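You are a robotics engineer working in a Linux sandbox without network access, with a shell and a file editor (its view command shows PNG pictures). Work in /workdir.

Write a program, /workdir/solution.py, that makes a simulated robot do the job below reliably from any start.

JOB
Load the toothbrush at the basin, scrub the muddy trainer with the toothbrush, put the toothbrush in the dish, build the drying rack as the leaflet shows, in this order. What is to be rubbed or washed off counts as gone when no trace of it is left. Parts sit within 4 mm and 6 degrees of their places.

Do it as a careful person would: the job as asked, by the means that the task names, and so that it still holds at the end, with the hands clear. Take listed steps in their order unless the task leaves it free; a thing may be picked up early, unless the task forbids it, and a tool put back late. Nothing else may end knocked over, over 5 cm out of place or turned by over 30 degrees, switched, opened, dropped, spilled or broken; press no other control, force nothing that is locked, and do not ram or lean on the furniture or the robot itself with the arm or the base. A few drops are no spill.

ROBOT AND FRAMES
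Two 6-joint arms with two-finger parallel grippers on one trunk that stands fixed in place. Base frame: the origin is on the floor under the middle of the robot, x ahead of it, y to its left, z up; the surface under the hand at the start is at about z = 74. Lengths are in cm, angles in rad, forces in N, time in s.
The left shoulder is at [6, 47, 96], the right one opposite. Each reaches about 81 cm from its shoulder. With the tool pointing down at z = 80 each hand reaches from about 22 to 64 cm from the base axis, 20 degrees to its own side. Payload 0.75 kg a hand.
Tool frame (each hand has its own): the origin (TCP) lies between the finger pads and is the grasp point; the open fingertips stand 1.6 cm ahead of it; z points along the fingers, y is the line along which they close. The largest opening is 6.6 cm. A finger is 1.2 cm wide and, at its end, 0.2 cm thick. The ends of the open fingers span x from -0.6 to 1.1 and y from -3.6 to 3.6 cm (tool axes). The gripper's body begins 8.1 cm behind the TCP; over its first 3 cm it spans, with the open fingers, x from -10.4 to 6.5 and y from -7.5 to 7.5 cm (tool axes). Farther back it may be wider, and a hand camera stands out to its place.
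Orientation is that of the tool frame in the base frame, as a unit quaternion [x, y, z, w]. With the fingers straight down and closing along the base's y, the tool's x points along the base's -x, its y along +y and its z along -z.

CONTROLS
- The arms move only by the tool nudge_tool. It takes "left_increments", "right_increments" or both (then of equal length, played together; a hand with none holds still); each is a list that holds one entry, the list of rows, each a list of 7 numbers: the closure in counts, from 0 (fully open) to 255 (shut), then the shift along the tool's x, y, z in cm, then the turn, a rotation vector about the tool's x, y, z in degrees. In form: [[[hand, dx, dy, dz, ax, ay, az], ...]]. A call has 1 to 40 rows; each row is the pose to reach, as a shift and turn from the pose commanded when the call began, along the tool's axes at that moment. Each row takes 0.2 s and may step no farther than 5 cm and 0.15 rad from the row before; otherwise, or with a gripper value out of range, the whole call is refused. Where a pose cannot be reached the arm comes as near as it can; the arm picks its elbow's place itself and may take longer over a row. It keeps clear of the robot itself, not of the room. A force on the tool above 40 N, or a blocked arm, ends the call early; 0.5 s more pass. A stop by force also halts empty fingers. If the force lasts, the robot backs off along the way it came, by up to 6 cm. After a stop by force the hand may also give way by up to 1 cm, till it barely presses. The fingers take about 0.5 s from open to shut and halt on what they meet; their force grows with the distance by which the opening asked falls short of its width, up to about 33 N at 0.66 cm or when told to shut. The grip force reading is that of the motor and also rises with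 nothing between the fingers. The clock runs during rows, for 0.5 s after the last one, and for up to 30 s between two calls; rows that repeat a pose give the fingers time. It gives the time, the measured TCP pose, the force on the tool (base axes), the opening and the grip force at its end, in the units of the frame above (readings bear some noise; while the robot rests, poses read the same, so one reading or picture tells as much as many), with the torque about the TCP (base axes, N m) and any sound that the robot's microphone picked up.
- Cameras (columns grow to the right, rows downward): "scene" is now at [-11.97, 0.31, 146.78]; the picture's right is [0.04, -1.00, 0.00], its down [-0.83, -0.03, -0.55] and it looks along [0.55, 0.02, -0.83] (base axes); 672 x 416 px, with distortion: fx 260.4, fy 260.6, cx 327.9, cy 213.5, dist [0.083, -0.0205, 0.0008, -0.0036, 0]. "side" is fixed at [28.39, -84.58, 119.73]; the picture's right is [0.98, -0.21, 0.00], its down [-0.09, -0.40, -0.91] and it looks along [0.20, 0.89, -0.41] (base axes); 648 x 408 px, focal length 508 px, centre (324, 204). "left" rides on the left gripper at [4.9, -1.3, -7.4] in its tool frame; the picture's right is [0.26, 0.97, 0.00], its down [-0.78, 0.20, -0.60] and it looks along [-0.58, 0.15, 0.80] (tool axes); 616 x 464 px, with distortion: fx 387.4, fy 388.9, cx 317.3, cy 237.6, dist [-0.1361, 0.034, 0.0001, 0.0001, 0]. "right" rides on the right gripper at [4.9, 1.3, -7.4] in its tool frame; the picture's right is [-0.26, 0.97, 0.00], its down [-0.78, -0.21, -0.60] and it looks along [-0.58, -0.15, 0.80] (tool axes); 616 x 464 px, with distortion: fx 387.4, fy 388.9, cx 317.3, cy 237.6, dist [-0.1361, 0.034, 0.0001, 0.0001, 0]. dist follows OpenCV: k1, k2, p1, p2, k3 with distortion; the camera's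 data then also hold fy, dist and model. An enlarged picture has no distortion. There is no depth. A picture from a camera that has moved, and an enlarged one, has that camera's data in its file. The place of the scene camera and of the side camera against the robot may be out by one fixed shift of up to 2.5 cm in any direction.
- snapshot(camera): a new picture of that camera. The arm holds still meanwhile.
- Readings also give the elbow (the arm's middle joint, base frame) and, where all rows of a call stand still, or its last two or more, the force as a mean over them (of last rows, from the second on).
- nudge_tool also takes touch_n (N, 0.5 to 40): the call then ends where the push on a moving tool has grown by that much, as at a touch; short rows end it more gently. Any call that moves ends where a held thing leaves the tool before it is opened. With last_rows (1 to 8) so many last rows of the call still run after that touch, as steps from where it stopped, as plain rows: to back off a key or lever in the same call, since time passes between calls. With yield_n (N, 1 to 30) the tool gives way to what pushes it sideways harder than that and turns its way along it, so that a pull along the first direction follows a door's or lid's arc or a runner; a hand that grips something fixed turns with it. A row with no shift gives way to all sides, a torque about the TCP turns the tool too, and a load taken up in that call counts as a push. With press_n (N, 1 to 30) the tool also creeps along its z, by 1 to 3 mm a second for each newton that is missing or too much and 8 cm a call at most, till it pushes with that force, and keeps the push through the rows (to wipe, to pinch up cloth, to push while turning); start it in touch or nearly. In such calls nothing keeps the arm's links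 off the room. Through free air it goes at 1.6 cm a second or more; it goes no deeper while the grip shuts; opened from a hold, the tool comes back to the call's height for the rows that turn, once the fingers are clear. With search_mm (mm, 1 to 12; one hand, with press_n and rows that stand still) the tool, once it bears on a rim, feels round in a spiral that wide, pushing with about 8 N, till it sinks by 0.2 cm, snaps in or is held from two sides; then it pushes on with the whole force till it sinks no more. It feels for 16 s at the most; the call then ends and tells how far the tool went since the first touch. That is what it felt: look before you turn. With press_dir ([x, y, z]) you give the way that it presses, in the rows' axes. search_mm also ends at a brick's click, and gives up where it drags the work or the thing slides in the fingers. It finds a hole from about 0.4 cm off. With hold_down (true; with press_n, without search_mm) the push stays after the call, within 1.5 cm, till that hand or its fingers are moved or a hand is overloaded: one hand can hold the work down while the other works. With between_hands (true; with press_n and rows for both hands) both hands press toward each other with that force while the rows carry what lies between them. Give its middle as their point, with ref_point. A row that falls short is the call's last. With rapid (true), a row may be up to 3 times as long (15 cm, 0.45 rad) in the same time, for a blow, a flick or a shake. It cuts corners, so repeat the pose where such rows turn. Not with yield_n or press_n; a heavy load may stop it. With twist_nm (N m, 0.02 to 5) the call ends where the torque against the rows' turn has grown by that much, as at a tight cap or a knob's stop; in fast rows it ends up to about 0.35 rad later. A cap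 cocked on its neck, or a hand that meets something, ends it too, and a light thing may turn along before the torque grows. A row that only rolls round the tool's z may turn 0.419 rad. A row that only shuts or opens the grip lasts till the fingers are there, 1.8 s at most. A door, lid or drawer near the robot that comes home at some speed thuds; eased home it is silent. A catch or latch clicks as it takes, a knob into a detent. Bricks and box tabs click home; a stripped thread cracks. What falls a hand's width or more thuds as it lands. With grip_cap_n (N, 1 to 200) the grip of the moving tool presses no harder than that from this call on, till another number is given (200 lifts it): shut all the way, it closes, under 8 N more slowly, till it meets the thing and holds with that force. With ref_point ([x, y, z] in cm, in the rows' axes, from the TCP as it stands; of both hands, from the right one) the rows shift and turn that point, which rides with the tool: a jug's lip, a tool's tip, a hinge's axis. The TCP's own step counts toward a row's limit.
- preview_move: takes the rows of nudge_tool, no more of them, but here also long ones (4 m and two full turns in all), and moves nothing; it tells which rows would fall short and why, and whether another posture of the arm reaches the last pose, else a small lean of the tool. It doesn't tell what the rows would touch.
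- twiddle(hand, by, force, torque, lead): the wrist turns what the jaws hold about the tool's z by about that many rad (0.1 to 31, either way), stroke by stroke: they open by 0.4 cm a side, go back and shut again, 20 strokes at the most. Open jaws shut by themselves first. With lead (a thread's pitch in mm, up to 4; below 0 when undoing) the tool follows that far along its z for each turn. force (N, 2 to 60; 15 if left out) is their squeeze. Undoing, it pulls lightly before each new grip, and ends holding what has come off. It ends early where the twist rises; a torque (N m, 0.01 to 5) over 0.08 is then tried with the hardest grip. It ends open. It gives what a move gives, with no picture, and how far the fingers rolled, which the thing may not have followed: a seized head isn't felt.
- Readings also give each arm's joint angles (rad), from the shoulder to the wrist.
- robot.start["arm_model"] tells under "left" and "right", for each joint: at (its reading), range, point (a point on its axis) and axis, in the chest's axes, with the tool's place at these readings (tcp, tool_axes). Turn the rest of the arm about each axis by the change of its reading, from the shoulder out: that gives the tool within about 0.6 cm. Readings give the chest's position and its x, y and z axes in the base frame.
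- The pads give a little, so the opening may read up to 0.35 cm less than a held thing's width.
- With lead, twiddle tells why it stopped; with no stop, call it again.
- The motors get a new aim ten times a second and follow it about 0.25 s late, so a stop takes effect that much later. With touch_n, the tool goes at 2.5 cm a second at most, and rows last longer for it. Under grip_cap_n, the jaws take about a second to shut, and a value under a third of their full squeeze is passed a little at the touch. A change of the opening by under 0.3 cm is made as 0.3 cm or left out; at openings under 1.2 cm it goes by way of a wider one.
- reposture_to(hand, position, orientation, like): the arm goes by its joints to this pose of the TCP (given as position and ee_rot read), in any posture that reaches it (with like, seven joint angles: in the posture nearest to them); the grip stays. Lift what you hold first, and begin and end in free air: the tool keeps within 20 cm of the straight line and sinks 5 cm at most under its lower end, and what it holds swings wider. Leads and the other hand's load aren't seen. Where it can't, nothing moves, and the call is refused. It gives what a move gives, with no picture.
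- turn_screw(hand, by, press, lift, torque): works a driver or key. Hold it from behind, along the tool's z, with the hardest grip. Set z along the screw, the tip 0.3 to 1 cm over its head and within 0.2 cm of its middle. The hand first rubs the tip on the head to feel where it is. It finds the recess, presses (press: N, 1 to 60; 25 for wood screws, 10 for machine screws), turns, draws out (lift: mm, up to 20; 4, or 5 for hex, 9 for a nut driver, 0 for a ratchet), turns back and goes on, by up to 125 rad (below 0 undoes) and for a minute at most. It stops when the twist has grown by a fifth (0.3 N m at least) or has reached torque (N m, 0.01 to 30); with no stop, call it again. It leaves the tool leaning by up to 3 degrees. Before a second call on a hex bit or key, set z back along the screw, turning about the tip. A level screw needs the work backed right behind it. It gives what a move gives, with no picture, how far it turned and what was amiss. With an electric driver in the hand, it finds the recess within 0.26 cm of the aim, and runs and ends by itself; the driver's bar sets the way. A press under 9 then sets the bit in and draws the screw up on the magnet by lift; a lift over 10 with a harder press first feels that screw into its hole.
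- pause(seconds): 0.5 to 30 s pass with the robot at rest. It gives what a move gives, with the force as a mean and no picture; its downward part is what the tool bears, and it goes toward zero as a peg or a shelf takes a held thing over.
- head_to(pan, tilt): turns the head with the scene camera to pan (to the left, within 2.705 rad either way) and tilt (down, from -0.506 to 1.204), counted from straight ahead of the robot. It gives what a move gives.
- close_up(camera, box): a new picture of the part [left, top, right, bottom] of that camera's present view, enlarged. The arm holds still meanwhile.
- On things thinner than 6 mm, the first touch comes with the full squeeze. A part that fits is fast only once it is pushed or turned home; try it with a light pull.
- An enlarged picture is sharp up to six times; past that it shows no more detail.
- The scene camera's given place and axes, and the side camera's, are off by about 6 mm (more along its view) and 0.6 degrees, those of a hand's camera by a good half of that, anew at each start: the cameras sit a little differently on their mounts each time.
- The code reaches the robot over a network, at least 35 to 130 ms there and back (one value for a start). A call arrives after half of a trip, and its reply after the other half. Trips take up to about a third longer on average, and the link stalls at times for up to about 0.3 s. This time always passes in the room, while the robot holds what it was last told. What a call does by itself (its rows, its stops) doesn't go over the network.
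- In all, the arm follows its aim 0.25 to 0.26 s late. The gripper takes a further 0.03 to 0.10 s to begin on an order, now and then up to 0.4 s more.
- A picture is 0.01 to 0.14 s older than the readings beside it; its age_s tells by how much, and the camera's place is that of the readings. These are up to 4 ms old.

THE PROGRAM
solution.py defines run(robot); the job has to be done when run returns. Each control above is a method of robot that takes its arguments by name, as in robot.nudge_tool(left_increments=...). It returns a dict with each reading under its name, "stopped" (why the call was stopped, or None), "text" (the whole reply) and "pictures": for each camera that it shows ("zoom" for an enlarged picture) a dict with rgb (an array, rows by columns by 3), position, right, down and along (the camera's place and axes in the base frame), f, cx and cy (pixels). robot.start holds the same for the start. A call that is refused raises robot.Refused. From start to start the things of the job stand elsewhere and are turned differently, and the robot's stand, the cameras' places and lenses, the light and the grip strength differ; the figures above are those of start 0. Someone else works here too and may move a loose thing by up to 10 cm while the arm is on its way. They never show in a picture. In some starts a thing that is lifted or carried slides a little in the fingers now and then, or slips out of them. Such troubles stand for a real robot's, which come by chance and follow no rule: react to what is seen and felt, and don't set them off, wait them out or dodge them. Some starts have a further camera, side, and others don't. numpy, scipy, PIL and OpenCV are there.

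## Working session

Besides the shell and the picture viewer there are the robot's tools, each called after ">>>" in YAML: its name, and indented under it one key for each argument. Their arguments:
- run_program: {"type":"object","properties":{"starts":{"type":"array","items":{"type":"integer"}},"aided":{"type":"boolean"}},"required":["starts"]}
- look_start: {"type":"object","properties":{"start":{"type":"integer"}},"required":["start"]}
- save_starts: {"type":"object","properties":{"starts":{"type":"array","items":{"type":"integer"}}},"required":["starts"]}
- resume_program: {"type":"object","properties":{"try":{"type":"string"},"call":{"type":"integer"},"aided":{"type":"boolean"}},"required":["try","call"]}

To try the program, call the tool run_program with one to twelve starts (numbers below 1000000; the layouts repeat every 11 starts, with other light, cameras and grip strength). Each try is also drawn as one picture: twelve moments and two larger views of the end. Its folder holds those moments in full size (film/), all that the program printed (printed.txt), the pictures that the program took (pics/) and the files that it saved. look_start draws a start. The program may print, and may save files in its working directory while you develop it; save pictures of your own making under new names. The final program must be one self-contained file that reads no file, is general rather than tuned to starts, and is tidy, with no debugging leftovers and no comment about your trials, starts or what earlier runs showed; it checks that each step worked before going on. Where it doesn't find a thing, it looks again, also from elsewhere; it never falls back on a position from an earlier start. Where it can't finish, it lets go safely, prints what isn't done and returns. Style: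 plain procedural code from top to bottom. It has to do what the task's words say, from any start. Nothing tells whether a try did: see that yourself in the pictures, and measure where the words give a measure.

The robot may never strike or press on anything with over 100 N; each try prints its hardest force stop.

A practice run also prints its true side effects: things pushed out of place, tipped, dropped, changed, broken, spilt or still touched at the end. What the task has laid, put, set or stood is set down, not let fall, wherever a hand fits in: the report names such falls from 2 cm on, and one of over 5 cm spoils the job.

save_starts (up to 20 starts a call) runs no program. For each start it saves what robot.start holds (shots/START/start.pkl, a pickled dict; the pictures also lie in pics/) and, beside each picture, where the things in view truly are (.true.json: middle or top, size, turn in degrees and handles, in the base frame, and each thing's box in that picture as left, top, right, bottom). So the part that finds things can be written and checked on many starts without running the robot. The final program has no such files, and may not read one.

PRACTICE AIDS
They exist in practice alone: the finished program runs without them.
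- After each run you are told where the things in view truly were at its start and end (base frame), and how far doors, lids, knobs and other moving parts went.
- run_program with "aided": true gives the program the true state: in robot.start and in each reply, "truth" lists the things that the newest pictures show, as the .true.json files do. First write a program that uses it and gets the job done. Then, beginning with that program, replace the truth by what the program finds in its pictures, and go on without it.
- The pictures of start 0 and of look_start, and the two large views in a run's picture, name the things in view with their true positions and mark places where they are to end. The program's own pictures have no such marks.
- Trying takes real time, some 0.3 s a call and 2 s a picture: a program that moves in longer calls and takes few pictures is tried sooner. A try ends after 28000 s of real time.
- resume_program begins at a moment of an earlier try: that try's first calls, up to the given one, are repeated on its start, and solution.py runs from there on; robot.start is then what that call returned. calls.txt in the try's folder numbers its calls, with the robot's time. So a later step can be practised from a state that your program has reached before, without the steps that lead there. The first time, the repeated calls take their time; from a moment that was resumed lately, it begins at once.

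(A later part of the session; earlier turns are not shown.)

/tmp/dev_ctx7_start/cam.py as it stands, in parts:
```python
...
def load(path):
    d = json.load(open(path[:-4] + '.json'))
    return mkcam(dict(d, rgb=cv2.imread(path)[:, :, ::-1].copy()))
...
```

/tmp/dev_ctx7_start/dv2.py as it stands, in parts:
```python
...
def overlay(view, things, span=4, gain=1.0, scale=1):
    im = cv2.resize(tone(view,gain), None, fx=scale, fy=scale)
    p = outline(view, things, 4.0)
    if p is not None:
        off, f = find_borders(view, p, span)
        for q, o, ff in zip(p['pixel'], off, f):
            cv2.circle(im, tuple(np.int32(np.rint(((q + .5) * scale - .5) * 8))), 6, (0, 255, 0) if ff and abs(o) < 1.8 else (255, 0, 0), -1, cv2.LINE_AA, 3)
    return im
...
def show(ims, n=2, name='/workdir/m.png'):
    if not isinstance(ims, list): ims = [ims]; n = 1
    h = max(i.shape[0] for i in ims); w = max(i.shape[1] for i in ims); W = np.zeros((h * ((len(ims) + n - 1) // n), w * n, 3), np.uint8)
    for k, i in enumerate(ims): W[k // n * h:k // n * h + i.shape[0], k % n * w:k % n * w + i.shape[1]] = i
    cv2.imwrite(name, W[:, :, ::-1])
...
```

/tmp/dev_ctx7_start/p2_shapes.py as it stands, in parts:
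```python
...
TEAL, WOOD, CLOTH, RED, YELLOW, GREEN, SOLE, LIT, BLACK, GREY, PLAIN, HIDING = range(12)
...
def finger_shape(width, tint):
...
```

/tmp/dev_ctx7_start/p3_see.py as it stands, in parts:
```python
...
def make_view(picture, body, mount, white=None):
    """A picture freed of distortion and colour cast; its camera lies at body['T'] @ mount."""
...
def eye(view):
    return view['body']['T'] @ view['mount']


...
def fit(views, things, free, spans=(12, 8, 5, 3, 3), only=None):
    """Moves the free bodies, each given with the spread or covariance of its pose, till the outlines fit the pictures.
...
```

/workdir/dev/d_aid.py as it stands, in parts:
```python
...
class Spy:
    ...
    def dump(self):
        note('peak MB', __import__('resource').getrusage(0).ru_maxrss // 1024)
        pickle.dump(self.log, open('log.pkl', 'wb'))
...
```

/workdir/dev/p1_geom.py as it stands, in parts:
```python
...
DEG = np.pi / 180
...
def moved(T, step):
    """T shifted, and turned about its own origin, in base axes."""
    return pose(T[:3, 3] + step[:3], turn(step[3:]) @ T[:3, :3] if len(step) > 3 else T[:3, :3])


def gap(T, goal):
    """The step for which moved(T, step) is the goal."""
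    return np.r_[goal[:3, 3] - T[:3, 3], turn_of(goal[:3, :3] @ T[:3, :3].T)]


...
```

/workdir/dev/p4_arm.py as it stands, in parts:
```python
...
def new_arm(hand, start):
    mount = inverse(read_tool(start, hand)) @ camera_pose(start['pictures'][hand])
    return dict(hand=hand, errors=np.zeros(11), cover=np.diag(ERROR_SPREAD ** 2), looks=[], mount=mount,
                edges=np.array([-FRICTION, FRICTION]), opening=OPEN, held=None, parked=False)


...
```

```bash
cd /workdir/dev; grep -n -B9 -A7 "MISHAP" ../runs/042_start81/notes.txt | cut -c1-210
```

```text
174- 705 saved w5 after call 375
175- 706 measure tray [-0.01  0.   -0.    0.    0.    0.01] 0.97 3051 #377
176- 706 == frame1 off by 29.68 False [28.51  8.25  0.2  89.9  -4.93 -4.63]
177- 711 move frame1 -1.07
178- 711 right [-1.15  1.37 12.55] [ 0.63 -0.75 -0.19] [ 70.14 -32.33  74.6 ] [0. 0. 0. 0. 0. 0.]
179- 720 look frame1 hand [-0.11 -0.18 -0.08 -0.09  0.13 -0.01] thing [-0.66  1.09 -0.    0.   -0.   -0.19] 0.35 2375 #380 err [0.31 6.24 0.  ] yaw -6.3/85.0 tilt 90.0/90
180- 721 look frame1 hand [-0.02 -0.16  0.03 -0.02  0.02 -0.05] thing [-1.56 -5.86  0.2   0.07 -0.66 -0.1 ] 0.99 2122 #380 err [-0.48 -0.51  0.18] yaw -6.2/13.0 tilt 90.1/90
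181- 727 BLOCKED [-0.3  -0.2  -0.96]
182- 727 at grasp [-0.3  -0.2  -0.96 -0.15  0.99 -0.34]
183: 727 MISHAP the fingers don't get round the frame1 
184- 734 measure tray [ 0.  0. -0.  0.  0. -0.] 0.98 3063 #388
185- 734 measure frame1 [-0.39 -0.16 -0.07 -0.14  0.69  1.03] 0.48 1858 #389 err [-0.53  0.72  0.14] yaw -5.1/86.0 tilt 89.9/90
186- 736 search frame1 True 0.88 [62.27 -6.17 74.6 ]
187- 738 measure frame1 [-0.02 -0.13  0.    0.   -0.    0.01] 0.99 1848 #391 err [-0.48 -0.65 -0.  ] yaw -5.0/86.0 tilt 90.0/90
188- 738 == frame1 off by 28.07 False [26.58  0.87  0.2  89.94 -4.07 -3.77]
189- 740 move frame1 -0.24
190- 740 right [-0.61  1.3  12.2 ] [ 0.42 -0.91 -0.  ] [35.66 -7.17 74.4 ] [0. 0. 0. 0. 0. 0.]
--
294-1098 saved w9 after call 620
295-1100 measure tray [ 0. -0. -0.  0.  0.  0.] 0.94 2696 #622
296-1100 == left insole off by 36.31 False [  0.03 -32.97 -15.2   -0.    -0.    -1.83]
297-1100 move left insole -0.73
298-1100 right [-2.5   0.15  0.5 ] [ 0.  0. -1.] [34.18  0.03 90.8 ] [0. 0. 0. 0. 0. 0.]
299-1106 look left insole hand [-0.01 -0.   -0.04 -0.13 -0.09 -0.03] thing [-0.   -0.02  0.   -0.    0.   -0.09] 1.00 1407 #625 err [-0.67  0.19 -0.  ] yaw -2.1/-1.0 tilt 0.0/0
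300-1110 at grasp [ 0.09  0.07  0.03  0.14 -0.13 -0.17]
301-1111 width 5.87 [ 0.08  0.05  0.01  0.1  -0.08 -0.17]
302-1116 look left insole hand [-0.02 -0.01  0.03 -0.04 -0.05  0.06] thing [ 0.01 -0.04 -0.02 -0.65  0.53  0.22] 1.00 920 #634 err [-0.64  0.26 -0.02] yaw -1.9/-1.0 tilt 0.6/0
303:1118 MISHAP the right arm was stopped: stopped in row 5 (right hand): the held thing left the tool; the commanded pose is now the measured one 
304:1119 MISHAP the left insole has slipped out of the fingers 
305-1125 measure tray [-0.  0. -0.  0.  0.  0.] 0.94 2696 #640
306-1126 measure left insole [-0.03  0.19  0.   -0.   -0.    0.38] 0.86 883 #641 err [-0.6   0.24 -0.  ] yaw -1.7/0.0 tilt 0.0/0
307-1126 == left insole off by 36.16 False [ -0.   -32.81 -15.2   -0.    -0.    -1.55]
308-1126 move left insole -0.73
309-1126 right [-2.5   0.15  0.5 ] [ 0.  0. -1.] [34.18  0.03 90.8 ] [0. 0. 0. 0. 0. 0.]
310-1132 look left insole hand [-0.01  0.03 -0.06 -0.14 -0.06  0.  ] thing [-0.   -0.02  0.   -0.    0.   -0.1 ] 0.88 1385 #644 err [-0.6   0.23 -0.  ] yaw -1.8/0.0 tilt 0.0/0
311-1135 at grasp [-0.11 -0.01 -0.   -0.02 -0.19 -0.14]
--
342-1232 saved w10 after call 711
343-1234 measure tray [-0. -0. -0.  0.  0. -0.] 0.95 2568 #713
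344-1234 == right insole off by 36.47 False [ -0.35 -33.15 -15.2   -0.    -0.    -1.9 ]
345-1234 move right insole -0.00
346-1234 right [-2.5  -0.15  0.5 ] [ 0.  0. -1.] [35.61  0.43 90.8 ] [0. 0. 0. 0. 0. 0.]
347-1239 look right insole hand [-0.01  0.04 -0.02  0.02 -0.12  0.08] thing [ 0.  0.  0. -0.  0.  0.] 1.00 1580 #716 err [-0.91  0.03 -0.  ] yaw -2.1/-1.0 tilt 0.0/0
348-1242 at grasp [ 0.09  0.03  0.04  0.07 -0.31 -0.23]
349-1244 width 5.87 [ 0.2  -0.06 -0.02 -0.03 -0.34 -0.11]
350-1249 look right insole hand [-0.03 -0.04  0.   -0.01 -0.    0.01] thing [-0.08  0.03 -0.06 -0.44  0.7   0.24] 1.00 914 #724 err [-0.94  0.01 -0.07] yaw -2.2/-1.0 tilt 0.8/0
351:1251 MISHAP the right arm was stopped: stopped in row 7 (right hand): the held thing left the tool; the commanded pose is now the measured one 
352:1253 MISHAP the right insole has slipped out of the fingers 
353-1258 measure tray [ 0.  0. -0.  0.  0.  0.] 0.94 2568 #730
354-1259 measure right insole [-0.78 -0.04  0.   -0.   -0.    0.86] 0.88 904 #731 err [-0.98  0.12 -0.  ] yaw -1.2/0.0 tilt 0.0/0
355-1259 == right insole off by 36.52 False [ -1.12 -33.18 -15.2   -0.    -0.    -1.04]
356-1259 move right insole -0.00
357-1259 right [-2.5  -0.15  0.5 ] [ 0.  0. -1.] [35.61  0.43 90.8 ] [0. 0. 0. 0. 0. 0.]
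358-1264 look right insole hand [-0.04  0.04 -0.03  0.    0.09  0.04] thing [ 0.    0.    0.   -0.   -0.    0.03] 0.93 1563 #734 err [-0.98  0.12 -0.  ] yaw -1.2/0.0 tilt 0.0/0
359-1266 at grasp [ 0.03  0.05 -0.05 -0.01  0.01  0.15]
```

```bash
cd /workdir/runs/042_start78; python3 -c "
import cv2,numpy as np
ims=[cv2.imread('look_%d.jpg'%n) for n in (277,290,302,314)]
cv2.imwrite('/workdir/m.png',np.vstack(ims))"; sed -n 1,60p notes.txt | cut -c1-200; sed -n '276,288p' calls.txt | cut -c1-220
```

```text
  26 refit [0.7  0.67]
  27 refit [0.57 0.53]
  27 refit [0.81 0.85]
  27 refit [0.39 0.38]
  28 refit [1.]
  28 refit [0.53]
  29 refit [0.53]
  29 refit [0.26]
  29 refit [0.27]
  29 refit [0.29]
  31 survey [1.   0.89 0.99 0.96 0.98 0.95 0.92 1.   0.99 0.98 1.   1.  ]
  52 mount [ 0.26 -0.02  0.09 -0.    0.01 -0.01]
  54 localise left [ 0.63 -0.14 -0.24  2.12 -0.12  0.93] 2878.26 0.94
  55 localise left [ 0.89 -0.84  0.37 -0.56  0.43 -0.2 ] 4145.59 0.79
  55 localise left [-0.01 -0.09  0.07  0.51 -0.35 -0.28] 2197.15 0.96
  55 localise left [-0.1   0.09  0.35 -0.35 -0.03 -0.11] 7189.86 0.97
  55 localise left [ 0.11 -0.08 -0.18 -0.36  0.15 -0.29] 3704.28 0.82
  55 localise left [-0.22 -0.05  0.03  0.34 -0.58 -0.24] 2432.69 0.93
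  55 errors [ 1.26  0.4  -0.13 -1.44  1.91  2.22  1.23 -0.22 -0.26 -0.16 -0.49]
  71 mount [-0.59  0.09 -1.42  0.    0.02  0.02]
  76 localise right [ 0.62 -0.9  -1.04 -0.86 -5.41  2.83] 2224.58 0.99
  79 localise right [ 1.14  0.63 -0.85 -0.95 -0.63 -0.39] 4650.14 0.98
  80 localise right [-0.55  0.53 -0.3   0.6  -0.04 -0.01] 2852.87 0.99
  80 localise right [ 0.24 -1.7   0.35 -0.43 -0.1   0.66] 1763.19 0.99
  80 localise right [-0.61 -0.39 -0.45  0.16 -0.5   0.14] 2012.98 0.99
  80 localise right [ 0.56  0.15  0.4   0.01 -1.37  0.16] 902.09 1.00
  80 errors [-0.63  0.08  0.08  0.88 -3.94 -4.94 -1.1  -0.73 -1.85  0.19 -0.68]
  81 saved w0 after call 43
  83 measure tray [ 0.01  0.    0.    0.   -0.    0.  ] 1.00 9177 #45
 125 direct -0.37
 125 move toothbrush -0.37
 135 look toothbrush hand [-0.02  0.13  0.02  0.02 -0.04  0.09] thing [ 0.04 -0.01  0.    0.   -0.   -0.02] 0.98 1498 #48 err [ 0.79 -0.21  0.03] yaw -14.5/-14.0 tilt 0.0/180
 139 at grasp [-0.   -0.05 -0.02 -0.03  0.    0.23]
 140 width 1.11 [-0.03 -0.06 -0.01  0.05  0.02  0.11]
 144 look toothbrush hand [-0.04 -0.04 -0.07 -0.02 -0.03  0.02] thing [-0.02 -0.02  0.02  0.06  0.08 -0.23] 0.94 924 #57 err [ 0.73 -0.24 -0.  ] yaw -14.7/-14.0 tilt 0.2/180
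 150 look basin hand [ 0.01 -0.02 -0.03  0.21 -0.01  0.08] thing [-0.02 -0.02  0.    0.   -0.    0.08] 0.90 864 #60 err [ 0.38 -0.46 -3.  ] yaw -6.6/-158.0 tilt 0.0/0
 152 look toothbrush hand [-0.02  0.   -0.02  0.08 -0.05  0.08] thing [-0.07 -0.    0.1  -0.26  0.48 -0.07] 1.00 507 #62 err [ 0.39 -0.29  0.11] yaw 29.9/31.0 tilt 37.2/144
 163 look toothbrush hand [-0.05 -0.06 -0.06  0.01  0.04 -0.05] thing [-0.03 -0.03  0.02  0.09 -0.07  0.01] 0.98 489 #67 err [ 0.35 -0.32  0.14] yaw 30.1/31.0 tilt 37.0/144
 163 under water 1.46
 176 look toothbrush hand [-0.01  0.    0.01 -0.02 -0.05  0.07] thing [ 0.07  0.01  0.02 -0.15 -0.73  0.23] 0.94 887 #72 err [ 0.66 -0.29  0.07] yaw -13.8/-13.0 tilt 0.4/180
 181 down [-0.09  0.04 -0.17  0.02  0.45  0.05] 0.00
 184 saved w1 after call 77
 188 measure tray [ 0.  0.  0.  0. -0.  0.] 1.00 9177 #81
 189 measure toothbrush [ 0.23  0.06  0.   -0.   -0.   -0.18] 0.96 729 #82 err [ 0.73 -0.25  0.03] yaw -14.7/-14.0 tilt 0.0/180
 189 mud 849 0.47152942 [8.13 0.31] #83
 190 direct -0.37
 190 move toothbrush -0.37
 195 look toothbrush hand [ 0.03  0.05 -0.03 -0.02 -0.04  0.  ] thing [-0.02  0.    0.   -0.   -0.   -0.14] 0.98 1479 #86 err [ 0.71 -0.24  0.03] yaw -14.8/-14.0 tilt 0.0/180
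 198 at grasp [-0.05  0.02  0.1   0.04  0.05  0.06]
 199 width 1.16 [-0.    0.03  0.16  0.03  0.01  0.06]
 202 look toothbrush hand [ 0.03 -0.04 -0.04 -0.01 -0.01  0.04] thing [-0.03 -0.04  0.03  0.05  0.18  0.04] 0.98 1171 #93 err [ 0.65 -0.28  0.06] yaw -14.7/-14.0 tilt 0.1/180
 209 look right trainer hand [ 0.01 -0.    0.    0.21  0.25 -0.19] thing [ 0.03  0.01 -0.   -0.   -0.    0.03] 0.93 2276 #96 err [ 0.5  -0.11  0.  ] yaw 3.9/5.0 tilt 0.0/0
 211 look toothbrush hand [-0.03 -0.03  0.    0.13  0.1  -0.12] thing [-0.04  0.01 -0.02 -0.29  0.02 -0.08] 0.99 1305 #98 err [ 0.52 -0.17 -0.05] yaw -86.7/-86.0 tilt 17.6/162
 212 mud 837 0.4701824 [8.1  0.29] #99
 212 bare 0.64 [-0.04  0.07  0.09] [-0.12  0.17 -0.01]
 238 look right trainer hand [ 0.02 -0.04 -0.04  0.11  0.09 -0.09] thing [-0.02 -0.   -0.   -0.   -0.   -0.11] 0.94 2329 #105 err [ 0.48 -0.11 -0.  ] yaw 3.8/5.0 tilt 0.0/0
 240 look toothbrush hand [-0.03 -0.03  0.    0.11  0.06 -0.04] thing [ 0.02  0.01  0.15  0.79  0.07 -0.17] 0.99 1294 #107 err [ 0.54 -0.21 -0.01] yaw -87.1/-86.0 tilt 17.3/161
 241 mud 677 0.36396953 [8.12 0.27] #108
 241 bare 0.58 [ 0.35 -0.24 -0.39] [-0.1  -0.6  -0.07]
 267 look right trainer hand [-0.   -0.04 -0.04  0.11  0.05 -0.11] thing [-0.05 -0.01 -0.   -0.   -0.    0.04] 0.93 2362 #114 err [ 0.43 -0.12 -0.  ] yaw 3.8/5.0 tilt 0.0/0
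276 398.9 s snapshot
277 399.2 s close_up
278 400.6 s nudge_tool
279 402.2 s nudge_tool
280 402.9 s nudge_tool
281 404.1 s nudge_tool
282 405.3 s nudge_tool
283 410.5 s nudge_tool
284 411.3 s reposture_to
285 411.4 s snapshot
286 411.5 s close_up
287 411.6 s close_up
288 418.6 s nudge_tool
```

View /workdir/m.png

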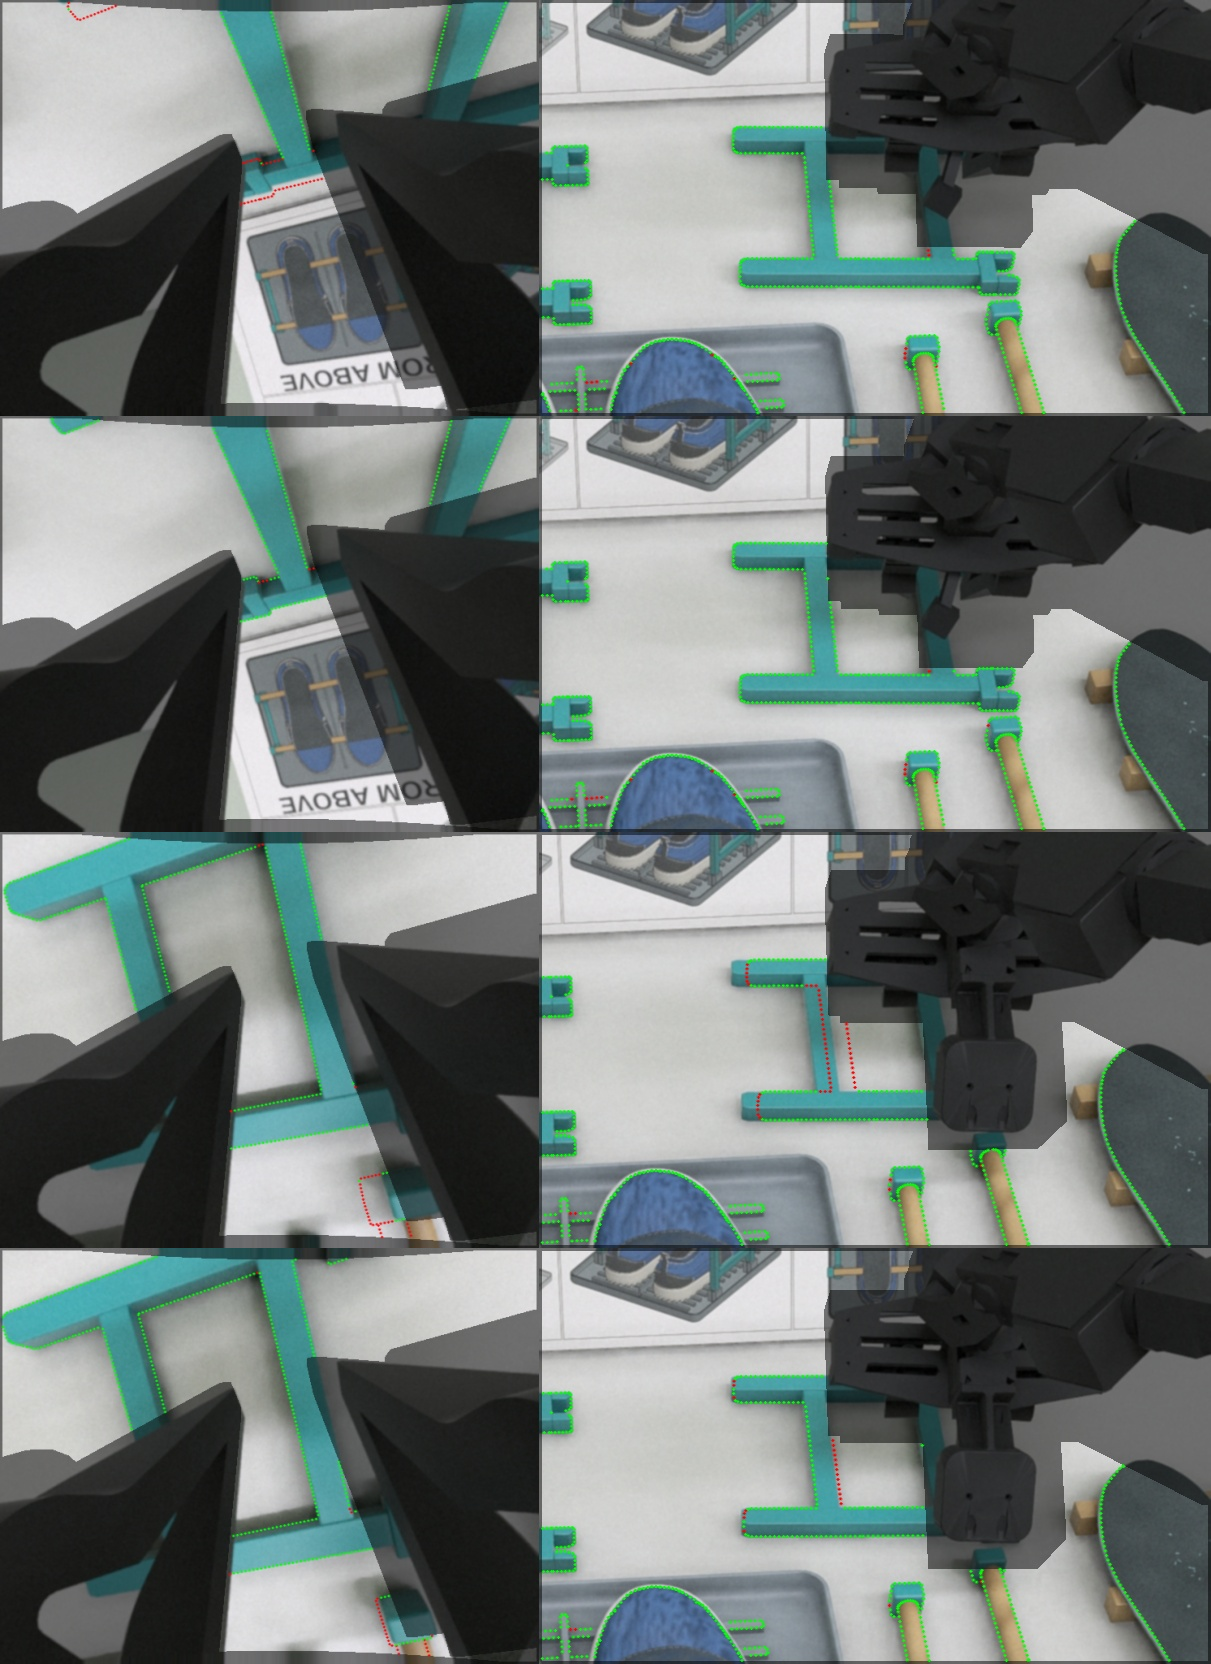

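```bash
cd /workdir/dev; cat p3_see.py; sed -n '/^def finger_shape/,/^def hand_shape/p' p2_shapes.py; cat replay.py
```

```text
# ---------------------------------------------------------------- fitting shapes to pictures

def camera_pose(picture):
    u, _, vt = np.linalg.svd(np.array([picture['right'], picture['down'], picture['along']], float).T)
    return pose(picture['position'], u @ vt)


def white_of(rgb):
    """The colour of the bright, nearly colourless parts of a picture: mostly the table."""
    pixels = cv2.blur(rgb, (5, 5))[::4, ::4].reshape(-1, 3).astype(float) + 1
    pixels = pixels[pixels.min(1) > np.percentile(pixels.min(1), 80)]
    return np.median(pixels, axis=0)


def make_view(picture, body, mount, white=None):
    """A picture freed of distortion and colour cast; its camera lies at body['T'] @ mount."""
    rgb = picture['rgb']
    f, centre = np.array([picture['f'], picture.get('fy', picture['f'])]), np.array([picture['cx'], picture['cy']])
    image = rgb.astype(np.float32) / np.float32(white_of(rgb) if white is None else white)
    valid = np.ones(rgb.shape[:2], np.uint8)
    if 'dist' in picture:
        K = np.array([[f[0], 0, centre[0]], [0, f[1], centre[1]], [0, 0, 1]])
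        margin = 24 if picture['dist'][0] < 0 else 0
        centre = centre + margin
        wide = np.array([[f[0], 0, centre[0]], [0, f[1], centre[1]], [0, 0, 1]])
        size = (rgb.shape[1] + 2 * margin, rgb.shape[0] + 2 * margin)
        maps = cv2.initUndistortRectifyMap(K, np.array(picture['dist'], float), None, wide, size, cv2.CV_32FC1)
        image = cv2.remap(image, *maps, cv2.INTER_LINEAR, borderMode=cv2.BORDER_REPLICATE)
        valid = cv2.remap(valid, *maps, cv2.INTER_NEAREST)
    valid = cv2.erode(valid, np.ones((7, 7), np.uint8), borderValue=0) > 0
    return dict(image=cv2.GaussianBlur(image, (0, 0), 0.8), valid=valid, f=f, centre=centre, body=body, mount=mount)


def eye(view):
    return view['body']['T'] @ view['mount']


def project(view, points):
    local = apply(inverse(eye(view)), points)
    return local[..., :2] / np.maximum(local[..., 2:], 1e-3) * view['f'] + view['centre']


def rays(view, pixels):
    flat = (np.reshape(pixels, (-1, 2)) - view['centre']) / view['f']
    return np.c_[flat, np.ones(len(flat))] @ eye(view)[:3, :3].T


def on_level(view, pixels, z):
    origin, way = eye(view)[:3, 3], rays(view, pixels)
    return origin + way * ((z - origin[2]) / np.minimum(way[:, 2:], -1e-3))


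def sample(image, pixels, outside=0):
    pixels = np.float32(pixels)
    index = np.rint(pixels).astype(int)
    inside = (index >= 0).all(-1) & (index[..., 0] < image.shape[1]) & (index[..., 1] < image.shape[0])
    index[~inside] = 0
    return np.where(inside, image[index[..., 1], index[..., 0]], outside)


def paint(view, things):
    """Draws the things far to near. Gives each pixel's thing and tint, and the outlines of the convex pieces."""
    height, width = view['valid'].shape
    to_camera = inverse(eye(view))
    pieces = []
    for number, thing in enumerate(things):
        T = to_camera @ thing['T']
        for layer, tint, own in thing['shape']:
            local = apply(T, own)
            near = local[:, 2] < 1.0
            if near.all():
                continue
            if near.any():
                a, b = np.repeat(local[~near], near.sum(), 0), np.tile(local[near], ((~near).sum(), 1))
                local = np.r_[local[~near], a + (b - a) * (a[:, 2:] - 1.0) / (a[:, 2:] - b[:, 2:])]
            pixels = local[:, :2] / local[:, 2:] * view['f'] + view['centre']
            if (pixels.max(0) < 0).any() or (pixels.min(0) > (width, height)).any():
                continue
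            hull = cv2.convexHull(np.float32(pixels), returnPoints=False)[:, 0]
            pieces.append((int(layer), 8 * layer - length(local.mean(0)), number, tint, pixels[hull], local[hull]))
    pieces.sort(key=lambda piece: piece[:2])
    labels = np.full((height, width), -1, np.int32)
    for _, _, number, tint, pixels, _ in pieces:
        cv2.fillConvexPoly(labels, np.int32(np.rint(pixels * 16)), number * len(TINTS) + tint, shift=4)
    return labels, [piece[2:] for piece in pieces]


def outline(view, things, spacing=6.0):
    """Points along the visible borders of the things. Near ones have a stride of more than a pixel."""
    labels, pieces = paint(view, things)
    pieces = [piece for piece in pieces if piece[1] not in UNTRACED]
    if not pieces:
        return None
    number, tint = (np.concatenate([np.full(len(piece[2]), piece[k]) for piece in pieces]) for k in (0, 1))
    a, A = (np.concatenate([piece[k] for piece in pieces]) for k in (2, 3))
    b, B = (np.concatenate([np.roll(piece[k], -1, 0) for piece in pieces]) for k in (2, 3))
    size = np.linalg.norm(b - a, axis=1) + 1e-9
    count = np.clip(np.ceil(size / spacing), 1, 600).astype(int)
    edge = np.repeat(np.arange(len(a)), count)
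    s = ((np.arange(len(edge)) - np.repeat(np.cumsum(count) - count, count) + 0.5) / count[edge])[:, None]
    pixel = a[edge] + (b - a)[edge] * s
    normal = ((b - a) / size[:, None])[edge] @ np.array([[0, -1.0], [1, 0]])
    t = s * A[edge, 2:] / (s * A[edge, 2:] + (1 - s) * B[edge, 2:])
    place = apply(eye(view), A[edge] + (B - A)[edge] * t)
    number, tint = number[edge], tint[edge]
    keep = sample(view['valid'], pixel, False) & (sample(labels, pixel - normal, -1) == number * len(TINTS) + tint)
    for reach in (2.0, 3.5):
        beyond = sample(labels, pixel + reach * normal, -1)
        keep &= (beyond < 0) | ((beyond % len(TINTS) != tint) & ~np.isin(beyond % len(TINTS), MASKING))
    depth = (A[edge] + (B - A)[edge] * t)[:, 2]
    keep &= (tint != CLOTH) | (depth > 13)
    mix = np.where((tint == GREEN) & (beyond >= 0) & (beyond % len(TINTS) == YELLOW), TEAL, tint)
    own = np.empty_like(place)
    for k, thing in enumerate(things):
        own[number == k] = apply(inverse(thing['T']), place[number == k])
    points = dict(number=number, tint=tint, mix=mix, own=own, pixel=pixel, normal=normal,
                  weight=np.minimum(size / count, spacing)[edge],
                  stride=np.maximum(view['f'][0] / depth / 18, 1))
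    return {key: value[keep] for key, value in points.items()} if keep.any() else None


def find_borders(view, points, span):
    """How many strides along each normal the picture has the border of that tint, and whether it has one."""
    steps = np.arange(-span - 1.0, span + 1.01, 0.5)
    where = np.float32(points['pixel'][:, None] + np.outer(points['stride'], steps)[..., None] * points['normal'][:, None])
    colours = cv2.remap(view['image'], where[..., 0], where[..., 1], cv2.INTER_LINEAR, borderMode=cv2.BORDER_REPLICATE)
    profile = np.einsum('nsc,nc->ns', colours, TINTS[points['mix'], :3])
    fall = (profile[:, :-2] - profile[:, 2:]) / TINTS[points['mix'], 3:]
    steps = steps[1:-1]
    peak = (fall[:, 1:-1] >= fall[:, :-2]) & (fall[:, 1:-1] > fall[:, 2:]) & (fall[:, 1:-1] > 1)
    merit = peak * np.minimum(fall[:, 1:-1], 6) * np.exp(-0.5 * (steps[1:-1] / (0.7 * span)) ** 2)
    best, rows = merit.argmax(1) + 1, np.arange(len(fall))
    before, top, after = fall[rows, best - 1], fall[rows, best], fall[rows, best + 1]
    shift = 0.25 * (before - after) / np.minimum(before - 2 * top + after, -1e-6)
    return steps[best] + np.clip(shift, -0.5, 0.5), merit.max(1) > 0


def fit(views, things, free, spans=(12, 8, 5, 3, 3), only=None):
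    """Moves the free bodies, each given with the spread or covariance of its pose, till the outlines fit the pictures.

    Gives, for each thing, the length of outline in view (pixels) and the share of it that fits, and the covariance.
    """
    bodies = [body for body, _ in free]
    start = [body['T'].copy() for body in bodies]
    prior = np.zeros((6 * len(free),) * 2)
    for k, (_, spread) in enumerate(free):
        cover = np.diag(spread ** 2) if spread.ndim == 1 else spread
        prior[6 * k:6 * k + 6, 6 * k:6 * k + 6] = np.linalg.inv(cover + 1e-10 * np.eye(6))
    slot = {id(body): 6 * k for k, body in enumerate(bodies)}
    used = np.array([only is None or any(thing is one for one in only) for thing in things])
    normal_matrix = prior
    for span in spans:
        seen, good, terms = np.zeros((len(things), len(TINTS))), np.zeros((len(things), len(TINTS))), []
        for view in views:
            points = outline(view, things)
            if points is None:
                continue
            offset, found = find_borders(view, points, span)
            np.add.at(seen, (points['number'], points['tint']), points['weight'])
            np.add.at(good, (points['number'], points['tint']), points['weight'] * (found & (np.abs(offset) < 1.8)))
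            found &= used[points['number']]
            points = {key: value[found] for key, value in points.items()}
            terms.append((view, points, points['pixel'] + (offset[found] * points['stride'])[:, None] * points['normal']))
        for _ in range(3 if free else 0):
            normal_matrix = prior
            pull = prior @ np.concatenate([gap(body['T'], T) for body, T in zip(bodies, start)])
            for view, points, target in terms:
                miss, rows, depth = border_terms(view, things, points, target, slot)
                noise = np.hypot(0.6, np.where(points['tint'] == CLOTH, 0.08, 0.02) * view['f'][0] / depth)
                doubtful = miss / np.maximum(0.3 * span * points['stride'], noise)
                trust = points['weight'] / 40 / noise ** 2 / (1 + doubtful ** 2) ** (1 if span > 9 else 2)
                normal_matrix = normal_matrix + (rows.T * trust) @ rows
                pull = pull + rows.T @ (trust * miss)
            step = np.linalg.solve(normal_matrix, pull)
            for k, body in enumerate(bodies):
                body['T'] = moved(body['T'], step[6 * k:6 * k + 6])
    share = np.minimum(good.sum(1) / (seen.sum(1) + 1), ((good + 20) / (seen + 20)).min(1) + 0.15)
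    return dict(seen=seen.sum(1), share=share, cover=np.linalg.inv(normal_matrix) if free else None)


def border_terms(view, things, points, target, slot):
    """Each border point's miss in pixels, and how the bodies' steps change it."""
    poses = np.array([thing['T'] for thing in things])[points['number']]
    place = np.einsum('nij,nj->ni', poses[:, :3, :3], points['own']) + poses[:, :3, 3]
    camera = eye(view)
    local = apply(inverse(camera), place)
    flat, depth = local[:, :2] / local[:, 2:], local[:, 2]
    miss = ((target - flat * view['f'] - view['centre']) * points['normal']).sum(1)
    scaled = points['normal'] * view['f'] / depth[:, None]
    way = np.c_[scaled, -(scaled * flat).sum(1)] @ camera[:3, :3].T
    rows = np.zeros((len(place), 6 * len(slot)))
    for k, thing in enumerate(things):
        if id(thing) in slot:
            mine, at = points['number'] == k, slot[id(thing)]
            rows[mine, at:at + 6] += np.c_[way[mine], np.cross(place[mine] - thing['T'][:3, 3], way[mine])]
    if id(view['body']) in slot:
        at = slot[id(view['body'])]
        rows[:, at:at + 6] -= np.c_[way, np.cross(place - view['body']['T'][:3, 3], way)]
    return miss, rows, depth
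def finger_shape(width, tint):
    shape = []
    for k in (-1, 1):
        y = k * (width / 2 + np.array([0, .17, .69, 3.17, 2.79, .8, 2.8]))
        shape.append((1, tint, np.r_[box((-.22, .78), y[:2], [1.6]), box([-2.73], y[2:4], [-5.5]),
                                     box([2.23], y[[2, 4]], [-5.5])]))
        root = np.r_[ring(.66) + (2.47, -5.61), [[2.9, -7], [0, -7]]]
        shape.append((2, HIDING, np.concatenate([np.insert(root, 1, v, 1) for v in y[5:]])))
    return shape


def hand_shape():
exec(open('/workdir/dev/dv2.py').read())
class Replay:
    class Refused(Exception): pass
    def __init__(s, run):
        s.log0 = pickle.load(open('/workdir/runs/%s/log.pkl' % run, 'rb')); s.start = s.log0[0][2]; s.k = 0; s.log=[0]
    def __getattr__(s, n):
        def g(**k):
            s.k += 1; s.log.append(0)
            name, kw, r = s.log0[s.k]
            assert name == n, (s.k, name, n)
            return r
        return g
def note(*a): print(' '.join(('%.2f' % x if isinstance(x, float) else str(x)) for x in a))
def truth_of(reply, name):
    key={'right trainer':'muddy trainer','left trainer':'washed trainer','left insole':'left washed insole','right insole':'right washed insole'}.get(name, 'side frame' if 'frame' in name else 'cross rail' if 'rail' in name else name)
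    return [t for t in reply.get('truth',[]) if t['name']==key and 'centre' in t]
def centre_of(thing):
    c={'trainer':(0,0,5.3),'frame':(0,0,8.25),'insole':(-4.85,.3*thing['side'],.2),'brush':(0,0,0)}.get(thing['kind'],(0,0,0))
    return apply(thing['T'],c)
FORMS={}
def relook(run,n,log=None):
    world,hand,name,a,k,at=pickle.load(open('/workdir/runs/%s/look_%03d.pkl'%(run,n),'rb'))
    R=Replay.__new__(Replay); R.log0=log or pickle.load(open('/workdir/runs/%s/log.pkl'%run,'rb')); R.k=at; R.log=[0]*(at+1); R.offline_look=1
    world['robot']=R; fresh=new_things()
    for m,t in world['things'].items():
        if m not in FORMS: FORMS[m]=fresh[m]; prepare(FORMS[m])
        for key in ('hanging','resting','grasps'): t[key]=FORMS[m][key]
        t.update(t['hanging' if any(a['held'] is t for a in world['arms'].values()) else 'resting'])
    return world,world['arms'][hand],world['things'][name],a,k
def against_truth(world,thing):
    R=world['robot']; c=centre_of(thing)
    ts=truth_of(R.log0[R.k][2],thing['name'])+truth_of(R.log0[R.k-1][2],thing['name']); tr=truth_of(R.log0[R.k][2],'rack tray')+truth_of(R.start if 'start' in R.__dict__ else R.log0[0][2],'rack tray')
    if not ts: return 'no truth'
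    g=np.r_[world['things']['tray']['T'][:2,3]-tr[0]['centre'][:2],0] if tr else 0
    t=min(ts,key=lambda t:length(c-t['centre']))
    return 'err %s yaw %.1f/%s tilt %.1f/%s'%(c-g-t['centre'],heading(thing['T'])/DEG,t.get('yaw'),np.arccos(thing['T'][2,2])/DEG,t.get('tilt'))
```

```bash
cd /workdir/dev; python3 - <<'EOF'
import glob,re,numpy as np
np.set_printoptions(precision=2,suppress=True,linewidth=200)
M=[]
for f in sorted(glob.glob('../runs/0[2-4]*/notes.txt')):
    for k,m in enumerate(re.findall(r'mount \[(.*?)\]',open(f).read())):
        v=np.array(m.split(),float); M.append(v)
        if np.linalg.norm(v[:3])>0.55: print(f.split('/')[2],k,v)
M=np.array(M); print(len(M),M.mean(0),M.std(0),np.percentile(np.linalg.norm(M[:,:3],axis=1),[50,75,90,95,99]))
EOF
```

```text
021_start0 0 [-0.12 -0.11 -0.61 -0.    0.   -0.  ]
025_start1 1 [ 0.06  0.34 -0.63  0.    0.    0.01]
025_start2 0 [-0.11 -0.19 -0.55  0.    0.01  0.  ]
025_start2 1 [-0.23  0.03  0.77 -0.    0.01 -0.  ]
025_start3 0 [-0.44  0.22  0.68  0.    0.01 -0.01]
026_start10 1 [-0.28  0.17  0.54  0.    0.    0.  ]
026_start11 0 [-0.71  0.28  0.45 -0.   -0.   -0.  ]
026_start11 1 [ 0.39  0.19 -0.98  0.    0.01  0.  ]
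026_start4 1 [ 0.06  0.11 -0.57  0.    0.01  0.  ]
026_start5 0 [-0.39 -0.06  0.5  -0.    0.   -0.01]
026_start9 0 [ 0.11 -0.22 -0.76 -0.    0.01 -0.  ]
026_start9 1 [ 0.3  -0.47 -0.45  0.01  0.01 -0.  ]
027_start12 1 [ 0.29  0.27 -0.43  0.    0.01  0.01]
027_start16 1 [ 0.13  0.45 -0.32  0.    0.    0.01]
027_start17 0 [-0.5  -0.09  0.54  0.    0.   -0.  ]
027_start18 0 [ 0.02  0.08 -0.77 -0.    0.01 -0.  ]
027_start20 0 [-0.49 -0.28  0.09  0.    0.01 -0.  ]
027_start23 1 [-0.19 -0.07  0.57 -0.    0.01  0.  ]
034_start26 0 [ 0.5  -0.08 -0.48 -0.    0.01 -0.  ]
034_start28 1 [-0.45  0.15  0.32  0.    0.01  0.  ]
034_start29 1 [-0.28 -0.43 -0.22  0.01  0.01  0.  ]
034_start31 1 [ 0.25 -0.02 -0.53  0.01  0.01  0.  ]
034_start34 0 [ 0.24 -0.2  -0.58  0.    0.01 -0.  ]
034_start34 1 [-0.75  0.01 -0.13  0.    0.01  0.  ]
034_start35 0 [-0.59 -0.06  0.74 -0.    0.    0.  ]
036_start39 0 [ 0.09 -0.01 -0.55  0.    0.01 -0.  ]
036_start39 1 [-0.05  0.02 -0.69  0.    0.    0.  ]
036_start44 0 [ 0.83 -0.38 -1.32 -0.    0.01 -0.01]
036_start46 1 [ 0.13 -0.27 -0.86 -0.    0.01  0.01]
036_start47 0 [-0.67  0.04  0.55 -0.    0.   -0.01]
036_start48 0 [ 0.31 -0.78 -0.79 -0.    0.01 -0.01]
036_start49 1 [ 0.65  0.08 -0.62 -0.    0.01  0.01]
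038_start51 0 [-0.87 -0.26  0.14  0.   -0.   -0.  ]
038_start53 1 [-0.54  0.13  0.58  0.    0.01  0.  ]
038_start54 1 [-0.57 -0.3   0.51 -0.    0.    0.  ]
038_start55 1 [-0.42  0.36  0.19  0.    0.01  0.  ]
038_start56 0 [ 0.21 -0.15 -0.6   0.01  0.01 -0.01]
038_start56 1 [-0.48 -0.22  0.53 -0.    0.01 -0.  ]
038_start57 1 [-0.62  0.04  0.02 -0.01  0.    0.  ]
038_start58 0 [ 0.   -0.63 -0.31  0.    0.   -0.01]
039_start62 0 [-0.62  0.55  0.74  0.    0.   -0.01]
039_start62 1 [-0.21 -0.04  0.61  0.01  0.    0.01]
039_start63 0 [-0.32 -0.45 -0.   -0.    0.01 -0.  ]
039_start65 0 [ 0.22  0.21 -0.88 -0.    0.   -0.  ]
039_start66 1 [ 0.4   0.16 -0.6   0.    0.01  0.01]
039_start67 0 [ 0.27  0.02 -0.79 -0.    0.01 -0.01]
039_start70 0 [ 0.1  -0.49 -0.75  0.    0.01 -0.  ]
039_start70 1 [-0.54 -0.16  0.47  0.    0.    0.  ]
039_start72 0 [-0.35 -0.02 -0.63  0.    0.   -0.  ]
039_start73 0 [-0.61 -0.02  0.39  0.    0.   -0.  ]
042_start74 0 [ 0.05 -0.16 -0.64  0.    0.   -0.01]
042_start76 1 [-0.24 -0.09  0.51 -0.    0.01  0.  ]
042_start78 1 [-0.59  0.09 -1.42  0.    0.02  0.02]
042_start82 1 [ 0.51 -0.08 -0.8   0.01  0.01 -0.  ]
042_start83 1 [ 0.13  0.43 -0.73 -0.    0.01  0.01]
166 [-0.11 -0.01 -0.1   0.    0.01 -0.  ] [0.27 0.22 0.4  0.   0.   0.01] [0.42 0.62 0.83 0.92 1.29]
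```

```bash
cd /workdir/dev; cat dv2.py | head -30; cat > r32.py <<'EOF'
"""collects the pictures that the mount fit uses"""
import glob,pickle,os
os.makedirs('/tmp/mounts',exist_ok=True)
for f in sorted(glob.glob('/workdir/runs/0[2-4]*/log.pkl')):
    run=f.split('/')[-2]
    if not os.path.exists(f.replace('log','w0')) or os.path.exists('/tmp/mounts/%s.pkl'%run): continue
    try: log=pickle.load(open(f,'rb'))
    except Exception as e: print(run,e); continue
    start=log[0][2]; out=dict(start={k:v for k,v in start.items() if k!='pictures'}); out['start']['pictures']={h:{k:v for k,v in start['pictures'][h].items() if k!='rgb'} for h in ('left','right')}
    for h in ('left','right'):
        rs=[r for n,k,r in log[:80] if n=='snapshot' and k['camera']==h][:6]
        out[h]=[r['pictures'][h] for r in rs]; out[h+'_width']=[r.get(h+'_gripper_width') for r in rs]
    pickle.dump(out,open('/tmp/mounts/%s.pkl'%run,'wb')); del log
EOF
time python3 r32.py; ls /tmp/mounts | wc -l
```

```text
import pickle,json,glob,sys,time
for f in sorted(glob.glob('/workdir/dev/p[0-9a-z]_*.py'))+['/workdir/dev/d_aid.py']:
    exec(compile(open(f).read(),f,'exec'))
np.set_printoptions(precision=2, suppress=True, linewidth=200)
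def tone(view,gain=1.): return np.clip(215*gain*np.maximum(view['image'],0)**.75,0,255).astype(np.uint8)
def overlay(view, things, span=4, gain=1.0, scale=1):
    im = cv2.resize(tone(view,gain), None, fx=scale, fy=scale)
    p = outline(view, things, 4.0)
    if p is not None:
        off, f = find_borders(view, p, span)
        for q, o, ff in zip(p['pixel'], off, f):
            cv2.circle(im, tuple(np.int32(np.rint(((q + .5) * scale - .5) * 8))), 6, (0, 255, 0) if ff and abs(o) < 1.8 else (255, 0, 0), -1, cv2.LINE_AA, 3)
    return im
def wire(view,things,gain=1.,scale=1):
    im = cv2.resize(tone(view,gain), None, fx=scale, fy=scale)
    for n,t,p,_ in paint(view,things)[1]: cv2.polylines(im,[np.int32(((p+.5)*scale-.5)*8)],True,(255,255,0),1,cv2.LINE_AA,3)
    return im
def show(ims, n=2, name='/workdir/m.png'):
    if not isinstance(ims, list): ims = [ims]; n = 1
    h = max(i.shape[0] for i in ims); w = max(i.shape[1] for i in ims); W = np.zeros((h * ((len(ims) + n - 1) // n), w * n, 3), np.uint8)
    for k, i in enumerate(ims): W[k // n * h:k // n * h + i.shape[0], k % n * w:k % n * w + i.shape[1]] = i
    cv2.imwrite(name, W[:, :, ::-1])
def read_pose(r, h): return pose(r[h + '_position'], Rotation.from_quat(r[h + '_ee_rot']).as_matrix())
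039_start62 Ran out of input
46
real	0m26.881s
user	0m2.222s
sys	0m3.951s
```

```bash
cd /workdir/dev; cat > r33.py <<'EOF'
exec(open('/workdir/dev/dv2.py').read())
def case(run,h):
    D=pickle.load(open('/tmp/mounts/%s.pkl'%run,'rb')); arm=new_arm(h,D['start']); arm['width']=D['start'][h+'_gripper_width']
    return arm,D[h]
def old(arm,pictures,step=np.zeros(6)):
    mount=dict(T=moved(arm['mount'],step)); fingers=dict(T=np.eye(4),shape=finger_shape(arm['width'],BLACK))
    views=[make_view(p,mount,np.eye(4)) for p in pictures]
    r=fit(views,[fingers],[(mount,np.r_[[0.3]*3,[0.25*DEG]*3])],(30,20,12,6,3,3))
    return mount['T'],r,views,fingers
if __name__=='__main__':
    ims=[]
    for run,h in (('042_start78','right'),('036_start44','left'),('042_start78','left')):
        arm,P=case(run,h); T,r,views,F=old(arm,P); print(run,h,gap(arm['mount'],T)*U,r['share'],r['seen'])
        ims.append(overlay(views[2],[F],3,1.6)); views[2]['body']['T']=arm['mount']; ims.append(overlay(views[2],[F],3,1.6))
    show(ims)
    for f in sorted(glob.glob('/tmp/mounts/*')):
        run=f.split('/')[-1][:-4]; print(run,*['%.2f'%old(*case(run,h))[1]['share'][0] for h in ('left','right')],end=' | ')
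EOF
python3 r33.py
```

```text
042_start78 right [-0.59  0.09 -1.42  0.05  0.87  1.41] [0.63] [7404.51]
036_start44 left [ 0.83 -0.38 -1.32 -0.08  0.83 -0.57] [0.95] [6791.74]
042_start78 left [ 0.26 -0.02  0.09 -0.1   0.55 -0.57] [0.9] [6679.36]
036_start38 0.91 0.96 | 036_start39 0.92 0.91 | 036_start40 0.92 0.95 | 036_start41 0.89 0.94 | 036_start42 0.91 0.98 | 036_start43 0.92 0.95 | 036_start44 0.95 0.92 | 036_start45 0.91 0.96 | 036_start46 0.93 0.94 | 036_start47 0.92 0.94 | 036_start48 0.96 0.94 | 036_start49 0.92 0.96 | 038_start50 0.94 0.94 | 038_start51 0.90 0.94 | 038_start52 0.91 0.95 | 038_start53 0.94 0.93 | 038_start54 0.91 0.97 | 038_start55 0.89 0.91 | 038_start56 0.88 0.96 | 038_start57 0.93 0.94 | 038_start58 0.91 0.93 | 038_start59 0.96 0.96 | 038_start60 0.93 0.96 | 038_start61 0.88 0.94 | 039_start63 0.88 0.94 | 039_start64 0.91 0.96 | 039_start65 0.88 0.94 | 039_start66 0.95 0.91 | 039_start67 0.87 0.97 | 039_start68 0.92 0.94 | 039_start69 0.92 0.94 | 039_start70 0.90 0.93 | 039_start71 0.93 0.96 | 039_start72 0.89 0.95 | 039_start73 0.91 0.97 | 042_start74 0.90 0.96 | 042_start75 0.93 0.97 | 042_start76 0.94 0.96 | 042_start77 0.90 0.92 | 042_start78 0.90 0.63 | 042_start79 0.90 0.94 | 042_start80 0.92 0.94 | 042_start81 0.97 0.93 | 042_start82 0.93 0.95 | 042_start83 0.89 0.92 | 042_start84 0.91 0.95 | 
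```

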